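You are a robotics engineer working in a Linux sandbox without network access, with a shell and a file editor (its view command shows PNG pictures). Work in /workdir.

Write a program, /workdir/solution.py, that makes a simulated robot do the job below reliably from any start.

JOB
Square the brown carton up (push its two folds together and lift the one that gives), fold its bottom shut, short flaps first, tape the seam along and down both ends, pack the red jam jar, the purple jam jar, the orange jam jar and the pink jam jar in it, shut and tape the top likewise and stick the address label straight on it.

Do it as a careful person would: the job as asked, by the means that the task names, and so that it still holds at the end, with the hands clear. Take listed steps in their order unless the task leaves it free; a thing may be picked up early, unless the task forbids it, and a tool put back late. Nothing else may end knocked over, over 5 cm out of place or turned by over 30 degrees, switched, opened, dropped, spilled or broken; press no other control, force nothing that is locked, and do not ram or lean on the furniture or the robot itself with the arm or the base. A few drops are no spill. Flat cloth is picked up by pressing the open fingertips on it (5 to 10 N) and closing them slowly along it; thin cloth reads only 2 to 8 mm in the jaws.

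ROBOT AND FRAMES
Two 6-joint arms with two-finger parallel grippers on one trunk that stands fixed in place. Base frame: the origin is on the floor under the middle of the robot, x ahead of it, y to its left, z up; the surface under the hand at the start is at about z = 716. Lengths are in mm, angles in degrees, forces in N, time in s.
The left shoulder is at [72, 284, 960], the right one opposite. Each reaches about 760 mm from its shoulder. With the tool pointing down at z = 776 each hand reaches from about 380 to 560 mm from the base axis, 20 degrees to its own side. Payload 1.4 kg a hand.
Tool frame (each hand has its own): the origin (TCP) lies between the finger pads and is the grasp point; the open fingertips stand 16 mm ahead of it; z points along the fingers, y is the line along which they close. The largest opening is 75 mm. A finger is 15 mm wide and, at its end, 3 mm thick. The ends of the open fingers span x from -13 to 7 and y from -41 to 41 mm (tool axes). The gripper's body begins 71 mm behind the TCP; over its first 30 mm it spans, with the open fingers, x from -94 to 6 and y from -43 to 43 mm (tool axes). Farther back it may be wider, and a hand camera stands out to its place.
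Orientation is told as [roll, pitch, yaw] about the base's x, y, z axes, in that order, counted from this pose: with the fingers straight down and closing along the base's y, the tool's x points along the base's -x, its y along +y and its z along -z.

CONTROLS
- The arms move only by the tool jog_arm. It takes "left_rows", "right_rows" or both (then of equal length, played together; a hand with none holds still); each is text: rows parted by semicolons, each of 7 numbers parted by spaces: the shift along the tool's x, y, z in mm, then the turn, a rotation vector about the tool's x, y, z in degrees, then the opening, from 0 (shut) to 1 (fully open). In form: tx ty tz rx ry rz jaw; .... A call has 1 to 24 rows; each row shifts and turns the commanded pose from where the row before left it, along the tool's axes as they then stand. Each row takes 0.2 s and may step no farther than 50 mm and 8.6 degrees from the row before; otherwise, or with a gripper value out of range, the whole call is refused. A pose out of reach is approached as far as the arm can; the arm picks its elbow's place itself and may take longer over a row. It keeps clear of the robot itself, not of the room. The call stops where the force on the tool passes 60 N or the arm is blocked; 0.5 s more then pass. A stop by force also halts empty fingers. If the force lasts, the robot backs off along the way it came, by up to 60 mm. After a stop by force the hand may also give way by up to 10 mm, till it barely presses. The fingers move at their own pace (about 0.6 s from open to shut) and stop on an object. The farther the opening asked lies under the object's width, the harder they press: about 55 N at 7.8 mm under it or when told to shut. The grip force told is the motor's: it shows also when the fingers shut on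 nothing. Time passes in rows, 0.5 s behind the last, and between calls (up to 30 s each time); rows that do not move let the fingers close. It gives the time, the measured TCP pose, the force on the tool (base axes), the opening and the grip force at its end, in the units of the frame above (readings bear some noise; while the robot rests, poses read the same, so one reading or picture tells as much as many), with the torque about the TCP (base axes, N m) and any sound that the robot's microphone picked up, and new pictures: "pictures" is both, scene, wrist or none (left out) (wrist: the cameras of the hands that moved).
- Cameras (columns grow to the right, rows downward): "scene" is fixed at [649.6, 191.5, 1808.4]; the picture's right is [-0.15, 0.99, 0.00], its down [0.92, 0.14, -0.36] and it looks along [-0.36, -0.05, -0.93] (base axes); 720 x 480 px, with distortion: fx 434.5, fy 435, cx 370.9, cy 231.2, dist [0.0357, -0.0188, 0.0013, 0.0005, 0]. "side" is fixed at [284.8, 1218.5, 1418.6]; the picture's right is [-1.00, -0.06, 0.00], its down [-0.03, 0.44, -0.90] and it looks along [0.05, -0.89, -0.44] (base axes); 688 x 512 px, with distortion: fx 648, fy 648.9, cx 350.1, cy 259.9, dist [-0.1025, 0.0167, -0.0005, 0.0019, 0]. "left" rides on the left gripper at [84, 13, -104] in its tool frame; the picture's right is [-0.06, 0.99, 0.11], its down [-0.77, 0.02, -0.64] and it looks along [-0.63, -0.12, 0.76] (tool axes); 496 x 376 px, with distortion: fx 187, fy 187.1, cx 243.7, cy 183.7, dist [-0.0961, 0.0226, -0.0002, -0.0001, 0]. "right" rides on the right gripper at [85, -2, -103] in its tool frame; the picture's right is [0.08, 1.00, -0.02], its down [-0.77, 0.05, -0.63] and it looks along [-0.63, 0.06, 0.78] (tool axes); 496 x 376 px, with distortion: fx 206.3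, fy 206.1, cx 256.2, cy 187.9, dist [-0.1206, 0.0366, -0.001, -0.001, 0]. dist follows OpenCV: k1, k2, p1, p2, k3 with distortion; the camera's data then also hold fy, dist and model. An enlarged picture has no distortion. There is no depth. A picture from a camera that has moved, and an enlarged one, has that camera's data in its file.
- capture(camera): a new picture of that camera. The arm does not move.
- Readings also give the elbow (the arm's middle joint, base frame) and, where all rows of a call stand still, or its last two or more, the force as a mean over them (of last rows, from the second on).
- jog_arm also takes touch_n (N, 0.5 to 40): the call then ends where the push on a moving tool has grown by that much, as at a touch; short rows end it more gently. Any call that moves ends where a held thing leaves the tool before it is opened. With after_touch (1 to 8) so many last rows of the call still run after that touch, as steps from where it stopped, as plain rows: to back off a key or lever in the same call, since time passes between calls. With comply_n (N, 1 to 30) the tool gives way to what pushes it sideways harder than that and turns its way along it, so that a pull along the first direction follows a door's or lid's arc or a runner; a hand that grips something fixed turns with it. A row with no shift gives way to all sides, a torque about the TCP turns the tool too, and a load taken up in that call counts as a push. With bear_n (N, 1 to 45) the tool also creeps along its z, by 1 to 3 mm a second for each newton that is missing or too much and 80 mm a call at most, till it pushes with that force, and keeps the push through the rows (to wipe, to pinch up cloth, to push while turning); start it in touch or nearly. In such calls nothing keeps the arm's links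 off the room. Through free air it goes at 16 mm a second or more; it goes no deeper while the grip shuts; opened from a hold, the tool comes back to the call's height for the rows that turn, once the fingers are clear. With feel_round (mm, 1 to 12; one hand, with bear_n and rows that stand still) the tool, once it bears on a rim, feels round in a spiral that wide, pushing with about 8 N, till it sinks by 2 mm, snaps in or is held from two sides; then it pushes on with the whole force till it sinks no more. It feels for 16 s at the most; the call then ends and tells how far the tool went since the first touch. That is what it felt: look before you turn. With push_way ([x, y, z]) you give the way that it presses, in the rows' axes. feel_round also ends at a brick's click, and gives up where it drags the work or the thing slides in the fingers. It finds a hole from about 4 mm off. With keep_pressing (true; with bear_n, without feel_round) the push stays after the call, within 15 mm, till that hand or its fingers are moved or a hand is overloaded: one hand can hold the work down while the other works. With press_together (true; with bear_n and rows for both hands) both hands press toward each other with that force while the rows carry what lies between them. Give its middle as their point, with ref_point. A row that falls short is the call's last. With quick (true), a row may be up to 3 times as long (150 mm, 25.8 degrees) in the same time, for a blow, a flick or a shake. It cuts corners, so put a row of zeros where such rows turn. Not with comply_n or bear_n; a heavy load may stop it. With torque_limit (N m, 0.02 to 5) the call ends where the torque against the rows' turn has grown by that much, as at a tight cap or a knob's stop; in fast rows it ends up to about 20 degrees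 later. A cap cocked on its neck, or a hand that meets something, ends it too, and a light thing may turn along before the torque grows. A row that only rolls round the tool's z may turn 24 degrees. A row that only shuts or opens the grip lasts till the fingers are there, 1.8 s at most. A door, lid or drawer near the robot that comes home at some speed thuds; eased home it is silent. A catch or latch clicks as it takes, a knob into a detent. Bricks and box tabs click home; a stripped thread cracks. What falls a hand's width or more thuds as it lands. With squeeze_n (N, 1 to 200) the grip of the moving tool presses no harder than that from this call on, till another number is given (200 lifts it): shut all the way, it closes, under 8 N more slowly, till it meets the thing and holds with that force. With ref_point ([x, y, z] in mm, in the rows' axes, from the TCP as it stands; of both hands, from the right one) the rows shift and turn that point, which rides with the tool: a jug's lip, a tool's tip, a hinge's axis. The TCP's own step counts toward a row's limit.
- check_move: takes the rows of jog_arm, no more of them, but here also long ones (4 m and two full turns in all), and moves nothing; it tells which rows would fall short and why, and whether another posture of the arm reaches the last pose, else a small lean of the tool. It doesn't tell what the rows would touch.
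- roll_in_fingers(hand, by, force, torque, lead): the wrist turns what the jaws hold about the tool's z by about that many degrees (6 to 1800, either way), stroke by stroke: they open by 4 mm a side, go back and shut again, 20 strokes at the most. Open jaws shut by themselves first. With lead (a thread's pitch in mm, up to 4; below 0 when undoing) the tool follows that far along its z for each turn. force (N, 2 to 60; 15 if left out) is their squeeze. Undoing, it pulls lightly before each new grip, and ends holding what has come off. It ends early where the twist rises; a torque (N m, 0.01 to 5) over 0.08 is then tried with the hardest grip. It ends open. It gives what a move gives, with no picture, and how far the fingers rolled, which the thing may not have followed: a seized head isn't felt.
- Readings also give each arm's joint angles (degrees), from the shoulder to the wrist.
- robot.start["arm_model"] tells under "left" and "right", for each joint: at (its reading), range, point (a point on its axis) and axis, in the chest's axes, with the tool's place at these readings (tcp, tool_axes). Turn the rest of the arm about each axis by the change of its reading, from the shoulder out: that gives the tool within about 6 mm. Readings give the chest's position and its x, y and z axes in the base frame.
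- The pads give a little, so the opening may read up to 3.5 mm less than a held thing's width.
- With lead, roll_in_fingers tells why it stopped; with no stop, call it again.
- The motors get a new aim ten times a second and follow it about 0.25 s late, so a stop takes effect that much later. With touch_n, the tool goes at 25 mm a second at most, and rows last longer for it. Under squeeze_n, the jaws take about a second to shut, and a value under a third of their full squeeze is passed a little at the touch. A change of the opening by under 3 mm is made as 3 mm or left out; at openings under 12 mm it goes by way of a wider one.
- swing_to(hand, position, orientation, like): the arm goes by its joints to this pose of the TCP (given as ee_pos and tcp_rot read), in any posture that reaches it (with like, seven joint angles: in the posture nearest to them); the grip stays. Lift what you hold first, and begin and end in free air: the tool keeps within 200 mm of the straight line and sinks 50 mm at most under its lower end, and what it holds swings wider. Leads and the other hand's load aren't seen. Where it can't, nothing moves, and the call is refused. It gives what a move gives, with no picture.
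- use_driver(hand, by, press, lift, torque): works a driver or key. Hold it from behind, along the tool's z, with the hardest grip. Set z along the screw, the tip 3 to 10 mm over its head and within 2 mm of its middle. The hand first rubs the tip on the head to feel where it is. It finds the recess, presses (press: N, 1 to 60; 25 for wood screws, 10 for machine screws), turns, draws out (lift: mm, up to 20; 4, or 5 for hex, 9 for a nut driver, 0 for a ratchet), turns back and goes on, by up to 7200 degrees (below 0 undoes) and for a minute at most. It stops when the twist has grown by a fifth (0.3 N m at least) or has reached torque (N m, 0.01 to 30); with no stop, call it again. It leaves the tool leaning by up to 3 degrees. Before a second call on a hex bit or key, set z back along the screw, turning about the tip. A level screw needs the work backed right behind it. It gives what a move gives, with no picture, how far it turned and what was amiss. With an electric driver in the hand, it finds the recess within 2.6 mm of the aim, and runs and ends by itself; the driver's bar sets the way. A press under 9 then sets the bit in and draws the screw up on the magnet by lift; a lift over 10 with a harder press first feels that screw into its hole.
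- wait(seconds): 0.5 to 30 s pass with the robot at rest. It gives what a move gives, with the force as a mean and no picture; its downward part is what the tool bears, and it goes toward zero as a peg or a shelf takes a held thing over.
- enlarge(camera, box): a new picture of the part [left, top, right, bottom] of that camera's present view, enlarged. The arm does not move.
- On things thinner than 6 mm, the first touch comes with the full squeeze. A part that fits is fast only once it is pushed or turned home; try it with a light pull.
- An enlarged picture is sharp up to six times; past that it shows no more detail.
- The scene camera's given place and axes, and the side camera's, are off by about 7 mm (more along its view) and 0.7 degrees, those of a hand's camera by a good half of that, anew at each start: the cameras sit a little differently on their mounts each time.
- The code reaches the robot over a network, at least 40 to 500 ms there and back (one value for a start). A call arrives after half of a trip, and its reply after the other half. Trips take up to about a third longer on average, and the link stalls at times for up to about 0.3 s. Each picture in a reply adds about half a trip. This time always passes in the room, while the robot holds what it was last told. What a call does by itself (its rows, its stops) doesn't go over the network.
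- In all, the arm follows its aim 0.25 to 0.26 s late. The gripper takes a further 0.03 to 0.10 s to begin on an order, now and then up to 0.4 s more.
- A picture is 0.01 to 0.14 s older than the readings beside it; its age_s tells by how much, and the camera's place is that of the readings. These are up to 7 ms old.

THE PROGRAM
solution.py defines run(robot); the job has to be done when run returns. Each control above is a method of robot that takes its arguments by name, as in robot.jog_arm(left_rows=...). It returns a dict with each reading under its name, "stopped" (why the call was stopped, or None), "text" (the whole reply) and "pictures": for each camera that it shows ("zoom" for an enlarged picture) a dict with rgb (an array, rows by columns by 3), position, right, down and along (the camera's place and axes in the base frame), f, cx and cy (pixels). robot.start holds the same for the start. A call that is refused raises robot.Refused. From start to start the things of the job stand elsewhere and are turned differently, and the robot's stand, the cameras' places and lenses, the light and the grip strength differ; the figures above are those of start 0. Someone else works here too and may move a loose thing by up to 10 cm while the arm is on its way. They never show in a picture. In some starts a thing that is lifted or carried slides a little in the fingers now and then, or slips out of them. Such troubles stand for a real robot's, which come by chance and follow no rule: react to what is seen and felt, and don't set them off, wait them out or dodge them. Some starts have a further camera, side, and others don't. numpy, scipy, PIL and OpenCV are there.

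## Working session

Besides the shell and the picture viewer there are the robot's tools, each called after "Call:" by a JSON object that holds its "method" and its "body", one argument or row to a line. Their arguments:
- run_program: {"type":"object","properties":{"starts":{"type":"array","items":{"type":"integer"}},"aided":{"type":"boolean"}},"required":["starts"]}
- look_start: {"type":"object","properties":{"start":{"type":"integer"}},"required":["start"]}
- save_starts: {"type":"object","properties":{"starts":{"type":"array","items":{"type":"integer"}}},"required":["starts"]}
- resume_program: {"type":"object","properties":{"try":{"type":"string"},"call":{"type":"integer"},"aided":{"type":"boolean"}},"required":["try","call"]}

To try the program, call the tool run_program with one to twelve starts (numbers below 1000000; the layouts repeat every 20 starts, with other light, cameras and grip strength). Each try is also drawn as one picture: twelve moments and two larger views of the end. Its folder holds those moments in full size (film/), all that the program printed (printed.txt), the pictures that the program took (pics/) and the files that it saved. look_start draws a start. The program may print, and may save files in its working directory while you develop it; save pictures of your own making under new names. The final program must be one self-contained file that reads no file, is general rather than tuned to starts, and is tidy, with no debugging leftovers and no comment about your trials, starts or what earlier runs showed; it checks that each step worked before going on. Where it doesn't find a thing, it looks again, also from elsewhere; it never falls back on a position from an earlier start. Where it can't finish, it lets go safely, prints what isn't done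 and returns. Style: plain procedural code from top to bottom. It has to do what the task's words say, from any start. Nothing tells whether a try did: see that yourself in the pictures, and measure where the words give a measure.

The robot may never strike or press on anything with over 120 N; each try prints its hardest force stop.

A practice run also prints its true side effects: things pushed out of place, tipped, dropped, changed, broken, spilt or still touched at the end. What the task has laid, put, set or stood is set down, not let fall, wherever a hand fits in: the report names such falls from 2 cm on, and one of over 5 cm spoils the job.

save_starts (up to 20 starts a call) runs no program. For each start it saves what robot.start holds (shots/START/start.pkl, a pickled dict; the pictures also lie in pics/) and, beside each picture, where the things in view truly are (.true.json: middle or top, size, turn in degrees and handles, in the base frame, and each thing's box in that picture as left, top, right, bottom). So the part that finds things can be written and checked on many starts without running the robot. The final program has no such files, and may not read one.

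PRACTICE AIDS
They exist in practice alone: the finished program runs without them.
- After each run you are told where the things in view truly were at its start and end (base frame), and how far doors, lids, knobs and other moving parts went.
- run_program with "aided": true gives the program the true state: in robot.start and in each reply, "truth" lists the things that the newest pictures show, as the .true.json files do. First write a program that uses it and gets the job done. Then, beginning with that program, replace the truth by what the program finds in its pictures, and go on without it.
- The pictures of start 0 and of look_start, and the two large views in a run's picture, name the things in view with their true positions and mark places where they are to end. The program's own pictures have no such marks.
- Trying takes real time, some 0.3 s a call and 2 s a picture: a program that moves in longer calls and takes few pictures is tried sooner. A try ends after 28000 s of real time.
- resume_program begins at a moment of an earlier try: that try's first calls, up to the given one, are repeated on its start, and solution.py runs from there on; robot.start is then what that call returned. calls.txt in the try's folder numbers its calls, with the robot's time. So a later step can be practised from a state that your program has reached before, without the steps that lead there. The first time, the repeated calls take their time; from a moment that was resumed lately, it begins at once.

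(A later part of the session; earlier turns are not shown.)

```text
truly, at the end (base frame, mm): brown carton middle [403.0, 82.0, 768.0], turned 34.0 degrees; jam jar middle [462.0, 70.0, 762.0], turned 65.0 degrees; brown carton inside top [446.0, 18.0, 726.0], turned 34.0 degrees; jam jar middle [502.0, 18.0, 762.0], turned 139.0 degrees; jam jar middle [391.0, 20.0, 762.0], turned -111.0 degrees; jam jar middle [428.0, -36.0, 762.0], turned -116.0 degrees; address label middle [429.0, 40.0, 818.0], turned 124.0 degrees; hand towel middle [296.0, -746.0, 879.0], its own corners [[135.0, -967.0, 879.0], [434.0, -975.0, 879.0], [450.0, -533.0, 879.0], [151.0, -525.0, 879.0]], 100% lying open; soap bar drawer middle [329.0, -684.0, 774.0], slid to 0.0 (shut 0.0, open 270.0)
truly, parts that move: brown carton back bottom flap turns from 90 (shut) to 0 (open) degrees: 0 at the start, -70.6 to 90.3 on the way, 90 at the end; brown carton right bottom flap turns from 90 (shut) to 0 (open) degrees: -0 at the start, -2.1 to 101.7 on the way, 89.7 at the end; soap bar drawer slides from 0 (shut) to 270 (open) mm: 0 at the start, 0 to 0 on the way, 0 at the end; brown carton front bottom flap turns from 90 (shut) to 0 (open) degrees: 0 at the start, -0.1 to 90.3 on the way, 90 at the end; brown carton back wall turns from 90 (shut) to 0 (open) degrees: 178 at the start, 45 to 178 on the way, 91 at the end; brown carton right wall turns from 90 (shut) to 0 (open) degrees: 2 at the start, 2 to 92.2 on the way, 89 at the end; brown carton left bottom flap turns from 90 (shut) to 0 (open) degrees: 0 at the start, 0 to 103.6 on the way, 89.7 at the end; brown carton left wall turns from 90 (shut) to 0 (open) degrees: 2 at the start, 2 to 135 on the way, 89 at the end
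The carton is packed, taped and labelled.

start 163: the program ran to its end; ended at 1805 s after 729 calls; force stops 0; side effects: none; picture: runs/124_start163/film.png
truly, at the start (base frame, mm): brown carton middle [342.0, 13.0, 728.0], turned -113.0 degrees; jam jar middle [354.0, -365.0, 765.0], turned 19.0 degrees; brown carton inside top [303.0, 30.0, 805.0], turned -113.0 degrees; jam jar middle [258.0, -346.0, 765.0], turned 100.0 degrees; jam jar middle [233.0, -450.0, 765.0], turned -85.0 degrees; jam jar middle [310.0, -450.0, 765.0], turned -69.0 degrees; address label middle [369.0, 368.0, 802.0], turned -103.0 degrees; brown carton left bottom flap middle [276.0, 69.0, 735.0], turned to 0.0 degrees (shut 90.0, open 0.0); brown carton front bottom flap middle [263.0, 47.0, 728.0], turned to 0.0 degrees (shut 90.0, open 0.0); brown carton left wall middle [352.0, 36.0, 735.0], turned to 2.0 degrees (shut 90.0, open 0.0); brown carton back bottom flap middle [203.0, -90.0, 737.0], turned to 0.0 degrees (shut 90.0, open 0.0); brown carton back wall middle [282.0, -125.0, 737.0], turned to 178.0 degrees (shut 90.0, open 0.0); brown carton left top flap middle [427.0, 3.0, 735.0], turned to 0.0 degrees (shut 90.0, open 0.0); brown carton right wall middle [272.0, -148.0, 731.0], turned to 2.0 degrees (shut 90.0, open 0.0); brown carton front top flap middle [421.0, -22.0, 728.0], turned to 0.0 degrees (shut 90.0, open 0.0); brown carton back top flap middle [361.0, -159.0, 737.0], turned to 0.0 degrees (shut 90.0, open 0.0)
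truly, at the end (base frame, mm): brown carton middle [344.0, 34.0, 850.0], turned -140.0 degrees; jam jar middle [354.0, -365.0, 765.0], turned 19.0 degrees; brown carton inside top [393.0, -25.0, 892.0], turned -140.0 degrees; jam jar middle [258.0, -346.0, 765.0], turned 100.0 degrees; jam jar middle [233.0, -450.0, 765.0], turned -85.0 degrees; jam jar middle [310.0, -450.0, 765.0], turned -69.0 degrees; address label middle [369.0, 368.0, 802.0], turned -103.0 degrees; brown carton back bottom flap middle [422.0, -63.0, 922.0], turned to 50.3 degrees (shut 90.0, open 0.0); brown carton front bottom flap middle [342.0, 37.0, 936.0], turned to -5.4 degrees (shut 90.0, open 0.0); brown carton left bottom flap middle [441.0, 15.0, 896.0], turned to 86.4 degrees (shut 90.0, open 0.0); brown carton right bottom flap middle [344.0, -67.0, 896.0], turned to 87.5 degrees (shut 90.0, open 0.0); brown carton back wall middle [441.0, -85.0, 850.0], turned to 90.8 degrees (shut 90.0, open 0.0); red tape gun middle [266.0, 272.0, 755.0], turned -91.0 degrees; brown carton left wall middle [471.0, 39.0, 850.0], turned to 89.2 degrees (shut 90.0, open 0.0); brown carton right wall middle [315.0, -91.0, 850.0], turned to 89.2 degrees (shut 90.0, open 0.0); label feeder middle [394.0, 362.0, 764.0], turned -103.0 degrees
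truly, parts that move: brown carton left bottom flap turns from 90 (shut) to 0 (open) degrees: 0 at the start, 0 to 99.8 on the way, 86.4 at the end; brown carton front bottom flap turns from 90 (shut) to 0 (open) degrees: 0 at the start, -5.5 to 90.3 on the way, -5.4 at the end; brown carton left wall turns from 90 (shut) to 0 (open) degrees: 2 at the start, 2 to 134 on the way, 89.2 at the end; brown carton back bottom flap turns from 90 (shut) to 0 (open) degrees: 0 at the start, -69.8 to 90.4 on the way, 50.3 at the end; brown carton back wall turns from 90 (shut) to 0 (open) degrees: 178 at the start, 46 to 178 on the way, 90.8 at the end; brown carton left top flap turns from 90 (shut) to 0 (open) degrees: 0 at the start, -0.5 to 0.3 on the way, -0.1 at the end; brown carton right wall turns from 90 (shut) to 0 (open) degrees: 2 at the start, 2 to 134 on the way, 89.2 at the end; brown carton front top flap turns from 90 (shut) to 0 (open) degrees: 0 at the start, -0.1 to 19.8 on the way, 15.2 at the end
Could not lay the tape gun ready: stopped in row 7 (left hand): the held thing left the tool; the commanded pose is now the measured one.
Could not shut and tape the bottom: the carton was not found.
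Could not shut and tape the bottom: stopped in row 10 (left hand): the held thing left the tool; the commanded pose is now the measured one.
Could not shut and tape the bottom: the carton was not found.
Could not shut and tape the bottom: the carton was not found.
Could not shut and tape the bottom: the tape did not run from end to end.
Not done: shut and tape the bottom, turn the carton over, set the carton ready, pack the red jam jar, pack the purple jam jar, pack the orange jam jar, pack the pink jam jar, shut and tape the top, put the tape gun back, lay the label on, press the label down.

start 164: the program ran to its end; ended at 1255 s after 657 calls; force stops 0; side effects: none; picture: runs/124_start164/film.png
truly, at the start (base frame, mm): brown carton middle [321.0, 45.0, 730.0], turned -89.0 degrees; jam jar middle [297.0, -417.0, 769.0], turned 116.0 degrees; brown carton inside top [279.0, 45.0, 807.0], turned -89.0 degrees; jam jar middle [307.0, -343.0, 769.0], turned 126.0 degrees; jam jar middle [227.0, -348.0, 769.0], turned 51.0 degrees; jam jar middle [229.0, -415.0, 769.0], turned 14.0 degrees; address label middle [430.0, 412.0, 804.0], turned -97.0 degrees; brown carton front bottom flap middle [235.0, 45.0, 730.0], turned to 0.0 degrees (shut 90.0, open 0.0); brown carton left bottom flap middle [239.0, 70.0, 737.0], turned to 0.0 degrees (shut 90.0, open 0.0); brown carton left wall middle [321.0, 71.0, 737.0], turned to 2.0 degrees (shut 90.0, open 0.0); brown carton back bottom flap middle [236.0, -105.0, 739.0], turned to 0.0 degrees (shut 90.0, open 0.0); brown carton back wall middle [323.0, -104.0, 739.0], turned to 178.0 degrees (shut 90.0, open 0.0); brown carton right bottom flap middle [241.0, -130.0, 733.0], turned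 to -0.0 degrees (shut 90.0, open 0.0); brown carton right wall middle [323.0, -130.0, 733.0], turned to 2.0 degrees (shut 90.0, open 0.0); brown carton left top flap middle [403.0, 71.0, 737.0], turned to 0.0 degrees (shut 90.0, open 0.0); brown carton front top flap middle [408.0, 46.0, 730.0], turned to 0.0 degrees (shut 90.0, open 0.0)
truly, at the end (base frame, mm): brown carton middle [456.0, -103.0, 778.0], turned -144.0 degrees; jam jar middle [394.0, -94.0, 771.0], turned -119.0 degrees; brown carton inside top [411.0, -41.0, 736.0], turned -144.0 degrees; jam jar middle [468.0, -41.0, 771.0], turned -150.0 degrees; jam jar middle [356.0, -36.0, 771.0], turned -63.0 degrees; jam jar middle [425.0, 11.0, 771.0], turned -76.0 degrees; address label middle [396.0, -18.0, 828.0], turned 127.0 degrees; hand towel middle [151.0, -811.0, 889.0], its own corners [[-7.0, -1034.0, 889.0], [292.0, -1039.0, 889.0], [303.0, -596.0, 889.0], [4.0, -591.0, 890.0]], 100% lying open; soap bar drawer middle [183.0, -748.0, 784.0], slid to 0.0 (shut 0.0, open 270.0); jar tray middle [274.0, -385.0, 734.0], turned 174.0 degrees
truly, parts that move: brown carton front bottom flap turns from 90 (shut) to 0 (open) degrees: 0 at the start, -0.5 to 90.3 on the way, 90 at the end; brown carton left bottom flap turns from 90 (shut) to 0 (open) degrees: 0 at the start, -2.7 to 102.4 on the way, 89.7 at the end; brown carton left wall turns from 90 (shut) to 0 (open) degrees: 2 at the start, 2 to 135 on the way, 90.8 at the end; brown carton back bottom flap turns from 90 (shut) to 0 (open) degrees: 0 at the start, -66.1 to 90.4 on the way, 90 at the end; brown carton back wall turns from 90 (shut) to 0 (open) degrees: 178 at the start, 45 to 178 on the way, 89.2 at the end; brown carton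 right bottom flap turns from 90 (shut) to 0 (open) degrees: -0 at the start, -0.5 to 103 on the way, 89.7 at the end; brown carton right wall turns from 90 (shut) to 0 (open) degrees: 2 at the start, 2 to 106.5 on the way, 90.8 at the end; brown carton left top flap turns from 90 (shut) to 0 (open) degrees: 0 at the start, -1.6 to 100 on the way, 89.9 at the end
Could not shut and tape the bottom: the hand is held back.
The carton is packed, taped and labelled.

start 165: the program ran to its end; ended at 1217 s after 586 calls; force stops 0; side effects: none; picture: runs/124_start165/film.png
truly, at the start (base frame, mm): brown carton middle [459.0, 174.0, 725.0], turned -98.0 degrees; jam jar middle [581.0, -218.0, 764.0], turned -60.0 degrees; brown carton inside top [417.0, 180.0, 802.0], turned -98.0 degrees; jam jar middle [536.0, -168.0, 764.0], turned -53.0 degrees; jam jar middle [513.0, -286.0, 764.0], turned 50.0 degrees; jam jar middle [462.0, -207.0, 764.0], turned 3.0 degrees; address label middle [463.0, 517.0, 799.0], turned -89.0 degrees; brown carton front bottom flap middle [373.0, 186.0, 725.0], turned to 0.0 degrees (shut 90.0, open 0.0); brown carton back bottom flap middle [352.0, 38.0, 735.0], turned to 0.0 degrees (shut 90.0, open 0.0); brown carton left bottom flap middle [381.0, 211.0, 732.0], turned to 0.0 degrees (shut 90.0, open 0.0); brown carton right bottom flap middle [352.0, 13.0, 728.0], turned to -0.0 degrees (shut 90.0, open 0.0); hand towel middle [322.0, -706.0, 884.0], its own corners [[182.0, -941.0, 885.0], [480.0, -922.0, 885.0], [456.0, -480.0, 885.0], [158.0, -499.0, 885.0]], 100% lying open; brown carton back wall middle [437.0, 26.0, 735.0], turned to 178.0 degrees (shut 90.0, open 0.0); brown carton left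 wall middle [462.0, 199.0, 732.0], turned to 2.0 degrees (shut 90.0, open 0.0); soap bar drawer middle [349.0, -641.0, 779.0], slid to 0.0 (shut 0.0, open 270.0); brown carton right wall middle [434.0, 1.0, 728.0], turned to 2.0 degrees (shut 90.0, open 0.0)
truly, at the end (base frame, mm): brown carton middle [370.0, 71.0, 774.0], turned 28.0 degrees; jam jar middle [429.0, 57.0, 766.0], turned 119.0 degrees; brown carton inside top [407.0, 4.0, 731.0], turned 28.0 degrees; jam jar middle [465.0, -3.0, 766.0], turned 102.0 degrees; jam jar middle [353.0, 15.0, 766.0], turned -12.0 degrees; jam jar middle [386.0, -46.0, 766.0], turned 121.0 degrees; address label middle [391.0, 31.0, 825.0], turned 118.0 degrees; hand towel middle [322.0, -706.0, 884.0], its own corners [[182.0, -941.0, 885.0], [480.0, -922.0, 885.0], [456.0, -480.0, 885.0], [158.0, -499.0, 885.0]], 100% lying open; soap bar drawer middle [349.0, -641.0, 779.0], slid to 0.0 (shut 0.0, open 270.0)
truly, parts that move: brown carton front bottom flap turns from 90 (shut) to 0 (open) degrees: 0 at the start, -0.1 to 90.3 on the way, 90 at the end; brown carton back bottom flap turns from 90 (shut) to 0 (open) degrees: 0 at the start, -67.5 to 90.3 on the way, 90 at the end; brown carton left bottom flap turns from 90 (shut) to 0 (open) degrees: 0 at the start, -0.2 to 101.3 on the way, 89.7 at the end; brown carton right bottom flap turns from 90 (shut) to 0 (open) degrees: -0 at the start, -1.6 to 99.5 on the way, 89.7 at the end; brown carton back wall turns from 90 (shut) to 0 (open) degrees: 178 at the start, 45 to 178 on the way, 92.6 at the end; brown carton left wall turns from 90 (shut) to 0 (open) degrees: 2 at the start, 2 to 100.9 on the way, 87.4 at the end; soap bar drawer slides from 0 (shut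) to 270 (open) mm: 0 at the start, 0 to 0 on the way, 0 at the end; brown carton right wall turns from 90 (shut) to 0 (open) degrees: 2 at the start, 2 to 135 on the way, 87.4 at the end
Could not square the carton up: the carton does not slide.
The carton is packed, taped and labelled.

start 166: the program ran to its end; ended at 1214 s after 611 calls; force stops 0; side effects: none; picture: runs/124_start166/film.png
truly, at the start (base frame, mm): jam jar middle [435.0, -270.0, 765.0], turned -175.0 degrees; brown carton inside top [362.0, 48.0, 803.0], turned -77.0 degrees; jam jar middle [530.0, -333.0, 765.0], turned -123.0 degrees; jam jar middle [535.0, -263.0, 765.0], turned -13.0 degrees; jam jar middle [437.0, -339.0, 765.0], turned 102.0 degrees; address label middle [500.0, 518.0, 799.0], turned -106.0 degrees; brown carton left bottom flap middle [317.0, 64.0, 733.0], turned to 0.0 degrees (shut 90.0, open 0.0); brown carton left wall middle [397.0, 82.0, 733.0], turned to 2.0 degrees (shut 90.0, open 0.0); brown carton front bottom flap middle [319.0, 38.0, 726.0], turned to 0.0 degrees (shut 90.0, open 0.0); hand towel middle [317.0, -743.0, 885.0], its own corners [[172.0, -975.0, 885.0], [471.0, -962.0, 885.0], [456.0, -520.0, 885.0], [157.0, -532.0, 885.0]], 100% lying open; brown carton left top flap middle [478.0, 100.0, 733.0], turned to 0.0 degrees (shut 90.0, open 0.0); soap bar drawer middle [345.0, -678.0, 780.0], slid to 0.0 (shut 0.0, open 270.0); brown carton front top flap middle [487.0, 76.0, 726.0], turned to 0.0 degrees (shut 90.0, open 0.0); brown carton back bottom flap middle [352.0, -108.0, 735.0], turned to 0.0 degrees (shut 90.0, open 0.0); brown carton back wall middle [436.0, -89.0, 735.0], turned to 178.0 degrees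 (shut 90.0, open 0.0); red tape gun middle [466.0, 323.0, 753.0], turned 4.0 degrees
truly, at the end (base frame, mm): brown carton middle [479.0, -109.0, 774.0], turned -146.0 degrees; jam jar middle [455.0, 11.0, 767.0], turned 68.0 degrees; brown carton inside top [437.0, -45.0, 732.0], turned -146.0 degrees; jam jar middle [492.0, -45.0, 767.0], turned 63.0 degrees; jam jar middle [381.0, -40.0, 767.0], turned -58.0 degrees; jam jar middle [418.0, -97.0, 767.0], turned -135.0 degrees; address label middle [418.0, -22.0, 825.0], turned 124.0 degrees; hand towel middle [317.0, -743.0, 885.0], its own corners [[172.0, -975.0, 885.0], [471.0, -962.0, 885.0], [456.0, -520.0, 885.0], [157.0, -532.0, 885.0]], 100% lying open; soap bar drawer middle [345.0, -678.0, 780.0], slid to 0.0 (shut 0.0, open 270.0)
truly, parts that move: brown carton left bottom flap turns from 90 (shut) to 0 (open) degrees: 0 at the start, -2.6 to 99.8 on the way, 89.7 at the end; brown carton left wall turns from 90 (shut) to 0 (open) degrees: 2 at the start, 2 to 105.7 on the way, 91.4 at the end; brown carton front bottom flap turns from 90 (shut) to 0 (open) degrees: 0 at the start, -0.3 to 90.3 on the way, 90 at the end; brown carton left top flap turns from 90 (shut) to 0 (open) degrees: 0 at the start, -2.2 to 99.6 on the way, 89.7 at the end; soap bar drawer slides from 0 (shut) to 270 (open) mm: 0 at the start, 0 to 0 on the way, 0 at the end; brown carton front top flap turns from 90 (shut) to 0 (open) degrees: 0 at the start, -3.3 to 90.3 on the way, 88.9 at the end; brown carton back bottom flap turns from 90 (shut) to 0 (open) degrees: 0 at the start, -74.1 to 90.3 on the way, 90 at the end; brown carton back wall turns from 90 (shut) to 0 (open) degrees: 178 at the start, 45 to 178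 on the way, 88.6 at the end
Could not turn the carton over: the carton has slipped from the fingers.
The carton is packed, taped and labelled.

start 167: the program ran to its end; ended at 1146 s after 557 calls; force stops 0; side effects: none; picture: runs/124_start167/film.png
truly, at the start (base frame, mm): brown carton middle [425.0, -54.0, 725.0], turned -115.0 degrees; jam jar middle [413.0, -411.0, 763.0], turned 178.0 degrees; brown carton inside top [387.0, -36.0, 802.0], turned -115.0 degrees; jam jar middle [430.0, -517.0, 763.0], turned -149.0 degrees; jam jar middle [326.0, -513.0, 763.0], turned 113.0 degrees; jam jar middle [331.0, -434.0, 763.0], turned -36.0 degrees; address label middle [481.0, 346.0, 799.0], turned -104.0 degrees; hand towel middle [174.0, -869.0, 884.0], its own corners [[4.0, -1082.0, 884.0], [302.0, -1104.0, 884.0], [338.0, -663.0, 884.0], [40.0, -641.0, 884.0]], 100% lying open; soap bar drawer middle [210.0, -808.0, 779.0], slid to 0.0 (shut 0.0, open 270.0); brown carton left bottom flap middle [361.0, 4.0, 732.0], turned to 0.0 degrees (shut 90.0, open 0.0); brown carton front bottom flap middle [347.0, -18.0, 725.0], turned to 0.0 degrees (shut 90.0, open 0.0); brown carton back bottom flap middle [284.0, -154.0, 734.0], turned to 0.0 degrees (shut 90.0, open 0.0); brown carton left wall middle [436.0, -31.0, 732.0], turned to 2.0 degrees (shut 90.0, open 0.0); brown carton right bottom flap middle [277.0, -178.0, 728.0], turned to -0.0 degrees (shut 90.0, open 0.0); brown carton back wall middle [363.0, -190.0, 734.0], turned to 178.0 degrees (shut 90.0, open 0.0); brown carton right wall middle [352.0, -213.0, 728.0], turned to 2.0 degrees (shut 90.0, open 0.0)
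truly, at the end (base frame, mm): brown carton middle [459.0, -107.0, 773.0], turned -149.0 degrees; jam jar middle [438.0, 11.0, 765.0], turned 118.0 degrees; brown carton inside top [419.0, -42.0, 731.0], turned -149.0 degrees; jam jar middle [477.0, -48.0, 765.0], turned -28.0 degrees; address label middle [401.0, -18.0, 824.0], turned 121.0 degrees; hand towel middle [174.0, -869.0, 884.0], its own corners [[4.0, -1082.0, 884.0], [302.0, -1104.0, 884.0], [338.0, -663.0, 884.0], [40.0, -641.0, 884.0]], 100% lying open; soap bar drawer middle [210.0, -808.0, 779.0], slid to 0.0 (shut 0.0, open 270.0); jar tray middle [375.0, -462.0, 729.0], turned 176.0 degrees
truly, parts that move: soap bar drawer slides from 0 (shut) to 270 (open) mm: 0 at the start, 0 to 0 on the way, 0 at the end; brown carton left bottom flap turns from 90 (shut) to 0 (open) degrees: 0 at the start, -3.2 to 97.1 on the way, 89.7 at the end; brown carton front bottom flap turns from 90 (shut) to 0 (open) degrees: 0 at the start, -2.3 to 90.3 on the way, 90 at the end; brown carton back bottom flap turns from 90 (shut) to 0 (open) degrees: 0 at the start, -65.8 to 90.3 on the way, 90 at the end; brown carton left wall turns from 90 (shut) to 0 (open) degrees: 2 at the start, 2 to 106.4 on the way, 90 at the end; brown carton right bottom flap turns from 90 (shut) to 0 (open) degrees: -0 at the start, -0.1 to 97 on the way, 89.7 at the end; brown carton back wall turns from 90 (shut) to 0 (open) degrees: 178 at the start, 45 to 178 on the way, 90 at the end; brown carton right wall turns from 90 (shut) to 0 (open) degrees: 2 at the start, 2 to 135 on the way, 90 at the end
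The carton is packed, taped and labelled.

start 168: the program ran to its end; ended at 1310 s after 575 calls; force stops 0; side effects: none; picture: runs/124_start168/film.png
truly, at the start (base frame, mm): brown carton middle [490.0, 56.0, 728.0], turned -92.0 degrees; jam jar middle [404.0, -410.0, 764.0], turned 81.0 degrees; brown carton inside top [448.0, 58.0, 805.0], turned -92.0 degrees; jam jar middle [425.0, -314.0, 764.0], turned 14.0 degrees; jam jar middle [522.0, -363.0, 764.0], turned -23.0 degrees; jam jar middle [469.0, -422.0, 764.0], turned -18.0 degrees; address label middle [417.0, 453.0, 802.0], turned -76.0 degrees; label feeder middle [442.0, 459.0, 764.0], turned -76.0 degrees; red tape gun middle [457.0, 305.0, 755.0], turned -5.0 degrees; jar tray middle [469.0, -369.0, 733.0], turned -112.0 degrees; brown carton back bottom flap middle [398.0, -91.0, 737.0], turned to 0.0 degrees (shut 90.0, open 0.0); brown carton back wall middle [485.0, -94.0, 737.0], turned to 178.0 degrees (shut 90.0, open 0.0); brown carton back top flap middle [571.0, -97.0, 737.0], turned to 0.0 degrees (shut 90.0, open 0.0); brown carton left bottom flap middle [408.0, 84.0, 735.0], turned to 0.0 degrees (shut 90.0, open 0.0); brown carton front bottom flap middle [404.0, 59.0, 728.0], turned to 0.0 degrees (shut 90.0, open 0.0); brown carton left wall middle [491.0, 81.0, 735.0], turned to 2.0 degrees (shut 90.0, open 0.0)
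truly, at the end (base frame, mm): brown carton middle [379.0, 20.0, 776.0], turned 37.0 degrees; jam jar middle [439.0, 14.0, 766.0], turned 27.0 degrees; brown carton inside top [425.0, -42.0, 734.0], turned 37.0 degrees; jam jar middle [483.0, -44.0, 766.0], turned 140.0 degrees; jam jar middle [365.0, -42.0, 766.0], turned -88.0 degrees; jam jar middle [410.0, -97.0, 766.0], turned 110.0 degrees; address label middle [404.0, -19.0, 827.0], turned 127.0 degrees; hand towel middle [326.0, -770.0, 887.0], its own corners [[190.0, -1007.0, 887.0], [488.0, -983.0, 887.0], [457.0, -541.0, 887.0], [159.0, -565.0, 887.0]], 100% lying open; soap bar drawer middle [352.0, -704.0, 782.0], slid to 0.0 (shut 0.0, open 270.0)
truly, parts that move: brown carton back bottom flap turns from 90 (shut) to 0 (open) degrees: 0 at the start, -73.9 to 90.3 on the way, 90 at the end; brown carton back wall turns from 90 (shut) to 0 (open) degrees: 178 at the start, 45 to 178 on the way, 88.6 at the end; brown carton back top flap turns from 90 (shut) to 0 (open) degrees: 0 at the start, -1.3 to 90.7 on the way, 90.1 at the end; brown carton left bottom flap turns from 90 (shut) to 0 (open) degrees: 0 at the start, 0 to 103.8 on the way, 89.7 at the end; brown carton front bottom flap turns from 90 (shut) to 0 (open) degrees: 0 at the start, -0.1 to 90.3 on the way, 90 at the end; brown carton left wall turns from 90 (shut) to 0 (open) degrees: 2 at the start, 2 to 135 on the way, 91.4 at the end; soap bar drawer slides from 0 (shut) to 270 (open) mm: 0 at the start, 0 to 0 on the way, 0 at the end; moth block drawer slides from 0 (shut) to 270 (open) mm: 0 at the start, 0 to 0 on the way, 0 at the end
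Could not turn the carton over: the carton has slipped from the fingers.
The carton is packed, taped and labelled.

start 169: the program ran to its end; ended at 1466 s after 774 calls; force stops 0; side effects: none; picture: runs/124_start169/film.png
truly, at the start (base frame, mm): brown carton middle [431.0, 82.0, 712.0], turned -81.0 degrees; jam jar middle [501.0, -255.0, 749.0], turned 113.0 degrees; brown carton inside top [389.0, 76.0, 789.0], turned -81.0 degrees; jam jar middle [495.0, -349.0, 749.0], turned -33.0 degrees; jam jar middle [587.0, -347.0, 749.0], turned -159.0 degrees; jam jar middle [579.0, -269.0, 749.0], turned -139.0 degrees; address label middle [482.0, 434.0, 785.0], turned -71.0 degrees; label feeder middle [507.0, 443.0, 748.0], turned -71.0 degrees; hand towel middle [373.0, -804.0, 871.0], its own corners [[241.0, -1042.0, 871.0], [538.0, -1014.0, 871.0], [501.0, -574.0, 871.0], [203.0, -602.0, 871.0]], 100% lying open; soap bar drawer middle [398.0, -738.0, 766.0], slid to 0.0 (shut 0.0, open 270.0); red tape gun middle [477.0, 273.0, 739.0], turned 7.0 degrees; jar tray middle [552.0, -301.0, 716.0], turned -11.0 degrees; brown carton left wall middle [427.0, 107.0, 718.0], turned to 2.0 degrees (shut 90.0, open 0.0); brown carton left bottom flap middle [345.0, 94.0, 718.0], turned to 0.0 degrees (shut 90.0, open 0.0); brown carton left top flap middle [508.0, 120.0, 718.0], turned to 0.0 degrees (shut 90.0, open 0.0)
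truly, at the end (base frame, mm): brown carton middle [400.0, 61.0, 760.0], turned 29.0 degrees; jam jar middle [462.0, 51.0, 751.0], turned 52.0 degrees; brown carton inside top [437.0, -6.0, 718.0], turned 29.0 degrees; jam jar middle [497.0, -13.0, 751.0], turned 85.0 degrees; jam jar middle [384.0, 6.0, 751.0], turned -99.0 degrees; jam jar middle [416.0, -52.0, 751.0], turned 88.0 degrees; address label middle [424.0, 20.0, 810.0], turned 118.0 degrees; hand towel middle [373.0, -804.0, 871.0], its own corners [[241.0, -1042.0, 871.0], [538.0, -1014.0, 871.0], [501.0, -574.0, 871.0], [203.0, -602.0, 871.0]], 100% lying open; soap bar drawer middle [398.0, -738.0, 766.0], slid to 0.0 (shut 0.0, open 270.0)
truly, parts that move: soap bar drawer slides from 0 (shut) to 270 (open) mm: 0 at the start, 0 to 0 on the way, 0 at the end; brown carton left wall turns from 90 (shut) to 0 (open) degrees: 2 at the start, 2 to 135 on the way, 87.7 at the end; brown carton left bottom flap turns from 90 (shut) to 0 (open) degrees: 0 at the start, 0 to 114.7 on the way, 89.7 at the end; brown carton left top flap turns from 90 (shut) to 0 (open) degrees: 0 at the start, -2.9 to 99.2 on the way, 89.8 at the end; brown carton back bottom flap turns from 90 (shut) to 0 (open) degrees: 0 at the start, -78.1 to 90.3 on the way, 90 at the end; brown carton back wall turns from 90 (shut) to 0 (open) degrees: 178 at the start, 45 to 178 on the way, 92.3 at the end; brown carton back top flap turns from 90 (shut) to 0 (open) degrees: 0 at the start, -20.9 to 90.3 on the way, 90 at the end; brown carton front bottom flap turns from 90 (shut) to 0 (open) degrees: 0 at the start, -0.1 to 90.3 on the way, 90 at the end
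Could not shut and tape the bottom: the flap does not fold.
Could not shut and tape the bottom: the flap does not fold.
Could not shut and tape the bottom: the hand is held back.
Could not turn the carton over: the carton has slipped from the fingers.
The carton is packed, taped and labelled.

start 172: the program ran to its end; ended at 629 s after 343 calls; force stops 0; side effects: none; picture: runs/124_start172/film.png
truly, at the start (base frame, mm): brown carton middle [437.0, -86.0, 714.0], turned -87.0 degrees; jam jar middle [433.0, -513.0, 749.0], turned -130.0 degrees; brown carton inside top [395.0, -88.0, 791.0], turned -87.0 degrees; jam jar middle [431.0, -449.0, 749.0], turned 111.0 degrees; jam jar middle [372.0, -431.0, 749.0], turned -137.0 degrees; jam jar middle [351.0, -510.0, 749.0], turned 84.0 degrees; address label middle [445.0, 341.0, 787.0], turned -98.0 degrees; label feeder middle [471.0, 337.0, 750.0], turned -98.0 degrees; jar tray middle [390.0, -479.0, 718.0], turned -93.0 degrees; red tape gun middle [473.0, 167.0, 741.0], turned -3.0 degrees; brown carton right bottom flap middle [364.0, -265.0, 717.0], turned to -0.0 degrees (shut 90.0, open 0.0); brown carton back bottom flap middle [358.0, -240.0, 723.0], turned to 0.0 degrees (shut 90.0, open 0.0); brown carton right wall middle [446.0, -261.0, 717.0], turned to 2.0 degrees (shut 90.0, open 0.0); brown carton back wall middle [445.0, -236.0, 723.0], turned to 178.0 degrees (shut 90.0, open 0.0); brown carton right top flap middle [528.0, -256.0, 717.0], turned to -0.0 degrees (shut 90.0, open 0.0); brown carton back top flap middle [531.0, -231.0, 723.0], turned to 0.0 degrees (shut 90.0, open 0.0)
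truly, at the end (base frame, mm): brown carton middle [453.0, -96.0, 836.0], turned 32.0 degrees; jam jar middle [433.0, -513.0, 749.0], turned -130.0 degrees; brown carton inside top [412.0, -32.0, 878.0], turned 32.0 degrees; jam jar middle [431.0, -449.0, 749.0], turned 111.0 degrees; jam jar middle [372.0, -431.0, 749.0], turned -137.0 degrees; jam jar middle [351.0, -510.0, 749.0], turned 84.0 degrees; address label middle [446.0, 342.0, 787.0], turned -99.0 degrees; label feeder middle [472.0, 338.0, 750.0], turned -99.0 degrees; red tape gun middle [574.0, 404.0, 741.0], turned -46.0 degrees; brown carton right wall middle [497.0, 22.0, 836.0], turned to 91.0 degrees (shut 90.0, open 0.0); brown carton back wall middle [369.0, 32.0, 836.0], turned to 89.0 degrees (shut 90.0, open 0.0); brown carton right bottom flap middle [465.0, 1.0, 882.0], turned to 88.0 degrees (shut 90.0, open 0.0); brown carton back bottom flap middle [385.0, 6.0, 908.0], turned to 52.3 degrees (shut 90.0, open 0.0); brown carton right top flap middle [497.0, 22.0, 754.0], turned to 0.5 degrees (shut 90.0, open 0.0); brown carton back top flap middle [369.0, 31.0, 750.0], turned to 1.4 degrees (shut 90.0, open 0.0); hand towel middle [260.0, -885.0, 873.0], its own corners [[100.0, -1107.0, 873.0], [399.0, -1114.0, 873.0], [413.0, -671.0, 873.0], [114.0, -664.0, 873.0]], 100% lying open
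truly, parts that move: brown carton right bottom flap turns from 90 (shut) to 0 (open) degrees: -0 at the start, -0 to 98.4 on the way, 88 at the end; brown carton back bottom flap turns from 90 (shut) to 0 (open) degrees: 0 at the start, -75 to 90.3 on the way, 52.3 at the end; brown carton right wall turns from 90 (shut) to 0 (open) degrees: 2 at the start, 2 to 135 on the way, 91 at the end; brown carton back wall turns from 90 (shut) to 0 (open) degrees: 178 at the start, 45 to 178 on the way, 89 at the end; brown carton right top flap turns from 90 (shut) to 0 (open) degrees: -0 at the start, -0 to 0.5 on the way, 0.5 at the end; brown carton back top flap turns from 90 (shut) to 0 (open) degrees: 0 at the start, -0.4 to 2.8 on the way, 1.4 at the end; soap bar drawer slides from 0 (shut) to 270 (open) mm: 0 at the start, 0 to 0 on the way, 0 at the end; brown carton left bottom flap turns from 90 (shut) to 0 (open) degrees: 0 at the start, -3.1 to 98.3 on the way, 88 at the end
Could not shut and tape the bottom: stopped in row 5 (left hand): the held thing left the tool; the commanded pose is now the measured one.
Could not shut and tape the bottom: the tape gun was missed.
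Could not shut and tape the bottom: the tape gun was missed.
Could not shut and tape the bottom: the tape gun was missed.
Could not shut and tape the bottom: the tape gun was missed.
Not done: shut and tape the bottom, turn the carton over, set the carton ready, pack the red jam jar, pack the purple jam jar, pack the orange jam jar, pack the pink jam jar, shut and tape the top, put the tape gun back, lay the label on, press the label down.
```

```bash
cd /workdir && sed -n '/===== 4/,/===== 5/p' runs/124_start172/log.txt | grep -v "fold \|renew\|~lean" | cut -c1-170 | tail -n +18 | head -60
```

```text
[187] @ out L(332,87,271) F(-0,1,1) g0 R(424,-62,178) F(1,1,-12) g0
[187] flat (1,0,-0)
[189] see 2 (368,27,838) y32 t90 r0 sk89 (0,0,0,0)(-33,89,89,91) (0.88) sd0.6 
[199] see 1 (368,27,838) y32 t90 r0 sk89 (0,0,0,0)(90,90,90,90) (0.92) sd1.2 
[201] seam 1 1
[202] @ held L(366,34,247) F(0,0,0) g0 R(430,-15,177) F(-0,1,-16) g0
[203] see 1 (368,27,838) y32 t90 r0 sk89 (0,0,0,0)(90,90,90,90) (0.97) sd0.9 
[206] gun (579.8,456.7,-43.7) 0.60 0.94 0.17
[209] gun (579.8,456.7,-43.7) 0.59 0.89 0.16
[213] @ taken g22.0 []
[214]    >> stopped in row 5 (left hand): the held thing left the tool; the commanded pose is now the measured one
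[214] TROUBLE stopped in row 5 (left hand): the held thing left the tool; the commanded pose is now the measured one shut_and_tape:2549 tape_seam:2111 reach:1216 swing:47
[217]    >> right hand out of reach, approached as far as the arm can: row 3 (row 3: joint 4 at its end (1 is at the shoulder); short by 16.0 mm and 2.0 degrees)
[218]    >> right hand out of reach, approached as far as the arm can: row 1 (row 1: joint 4 at its end (1 is at the shoulder); short by 20.0 mm and 3.0 degrees)
[225] see 3 (369,31,838) y32 t90 r0 sk90 (0,0,0,0)(90,90,90,90) (0.85,0.84) sd0.6 
[228] see 3 (369,31,838) y32 t90 r0 sk89 (0,0,0,0)(52,89,51,90) (0.86,0.77,0.80,0.83,0.86,0.74,0.69,0.73,0.76,0.74,0.84,0.78,0.80,0.86,0.83,0.92,0.85,0.88,0.93,0.92,0.85,
[231] see 3 (369,31,838) y32 t90 r0 sk89 (0,0,0,0)(52,89,50,90) (0.92,0.80,0.85,0.88,0.92,0.83,0.69,0.76,0.78,0.83,0.89,0.77,0.81,0.84,0.88,0.89,0.77,0.81,0.84,0.89,0.92,
[234] see 3 (369,31,838) y32 t90 r0 sk89 (0,0,0,0)(52,88,50,90) (0.92,0.81,0.87,0.92,0.91,0.75,0.66,0.72,0.75,0.73,0.86,0.67,0.80,0.86,0.83,0.92,0.81,0.87,0.92,0.91,0.82,
[237] gun (572.1,402.2,-46.3) 0.85 0.93 0.19
[239] gun (572.1,402.3,-46.3) 0.85 0.93 0.19
[239] gun off (4,-66,-2)
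[244] gun (572.1,402.2,-46.3) 0.85 0.93 0.19
[247] TROUBLE the tape gun was missed shut_and_tape:2543 ready_gun:2534 take_gun:1965 grip_gun:1953
[255] see 3 (369,30,838) y32 t90 r0 sk89 (0,0,0,0)(51,87,51,89) (0.94,0.76) sd0.5 
[258] see 3 (369,31,838) y32 t90 r0 sk89 (0,0,0,0)(51,87,51,89) (0.93,0.83,0.88,0.93,0.91,0.76,0.69,0.73,0.76,0.74,0.85,0.75,0.80,0.85,0.82,0.93,0.83,0.88,0.93,0.92,0.81,
[261] see 3 (369,31,838) y32 t90 r0 sk89 (0,0,0,0)(51,86,51,89) (0.95,0.81,0.88,0.91,0.95,0.83,0.70,0.78,0.79,0.83,0.91,0.78,0.84,0.87,0.91,0.91,0.78,0.84,0.88,0.92,0.95,
[264] see 3 (369,31,838) y32 t90 r0 sk89 (0,0,0,0)(51,86,51,89) (0.93,0.83,0.88,0.94,0.92,0.77,0.69,0.74,0.76,0.75,0.85,0.75,0.80,0.85,0.82,0.93,0.83,0.88,0.93,0.92,0.81,
[267] gun (572.2,402.3,-46.3) 0.85 0.91 0.19
[269] gun (572.2,402.2,-46.3) 0.85 0.91 0.19
[269] gun off (4,-66,-2)
[274] gun (572.1,402.2,-46.3) 0.85 0.91 0.19
[277] TROUBLE the tape gun was missed shut_and_tape:2543 ready_gun:2534 take_gun:1965 grip_gun:1953
[286] see 3 (369,30,838) y32 t90 r0 sk89 (0,0,0,0)(51,86,51,89) (0.93,0.74) sd0.5 
[289] see 3 (369,30,838) y32 t90 r0 sk89 (0,0,0,0)(51,85,51,89) (0.94,0.77,0.88,0.94,0.92,0.77,0.62,0.72,0.77,0.75,0.85,0.68,0.79,0.85,0.82,0.94,0.77,0.87,0.94,0.92,0.81,
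[292] see 3 (369,30,838) y32 t90 r0 sk89 (0,0,0,0)(51,85,51,89) (0.94,0.82,0.89,0.91,0.94,0.83,0.70,0.77,0.80,0.84,0.89,0.76,0.83,0.86,0.89,0.91,0.78,0.86,0.88,0.91,0.94,
[295] see 3 (369,30,838) y32 t90 r0 sk89 (0,0,0,0)(51,85,51,89) (0.94,0.77,0.88,0.94,0.93,0.77,0.60,0.73,0.77,0.75,0.85,0.68,0.80,0.85,0.82,0.94,0.77,0.88,0.94,0.93,0.81,
[298] gun (572.4,402.4,-46.3) 0.85 0.91 0.18
[300] gun (572.4,402.4,-46.3) 0.85 0.91 0.18
[300] gun off (4,-66,-2)
[305] gun (572.4,402.4,-46.3) 0.84 0.91 0.18
[308] TROUBLE the tape gun was missed shut_and_tape:2543 ready_gun:2534 take_gun:1965 grip_gun:1953
[316] see 3 (369,30,838) y32 t90 r0 sk90 (0,0,0,0)(51,85,51,88) (0.90,0.69) sd0.5 
[319] see 3 (369,30,838) y32 t90 r0 sk89 (0,0,0,0)(51,85,51,88) (0.91,0.75,0.84,0.91,0.89,0.77,0.61,0.72,0.77,0.73,0.80,0.65,0.73,0.80,0.77,0.91,0.75,0.84,0.91,0.89,0.81,
[322] see 3 (369,30,838) y32 t90 r0 sk89 (0,0,0,0)(51,85,51,88) (0.90,0.79,0.86,0.88,0.91,0.79,0.66,0.75,0.75,0.79,0.84,0.73,0.80,0.81,0.84,0.84,0.74,0.80,0.81,0.84,0.90,
[325] see 3 (369,30,838) y32 t90 r0 sk89 (0,0,0,0)(51,85,51,88) (0.89,0.74,0.83,0.89,0.87,0.76,0.60,0.71,0.76,0.73,0.77,0.64,0.73,0.78,0.74,0.89,0.74,0.83,0.89,0.87,0.78,
[329] gun (572.7,402.6,-46.4) 0.84 0.91 0.18
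[331] gun (572.6,402.6,-46.4) 0.84 0.91 0.18
[331] gun off (5,-65,-2)
[336] gun (572.7,402.5,-46.4) 0.84 0.91 0.17
[339] TROUBLE the tape gun was missed shut_and_tape:2543 ready_gun:2534 take_gun:1965 grip_gun:1953
[343] ===== 5 turn the carton over 1102
```

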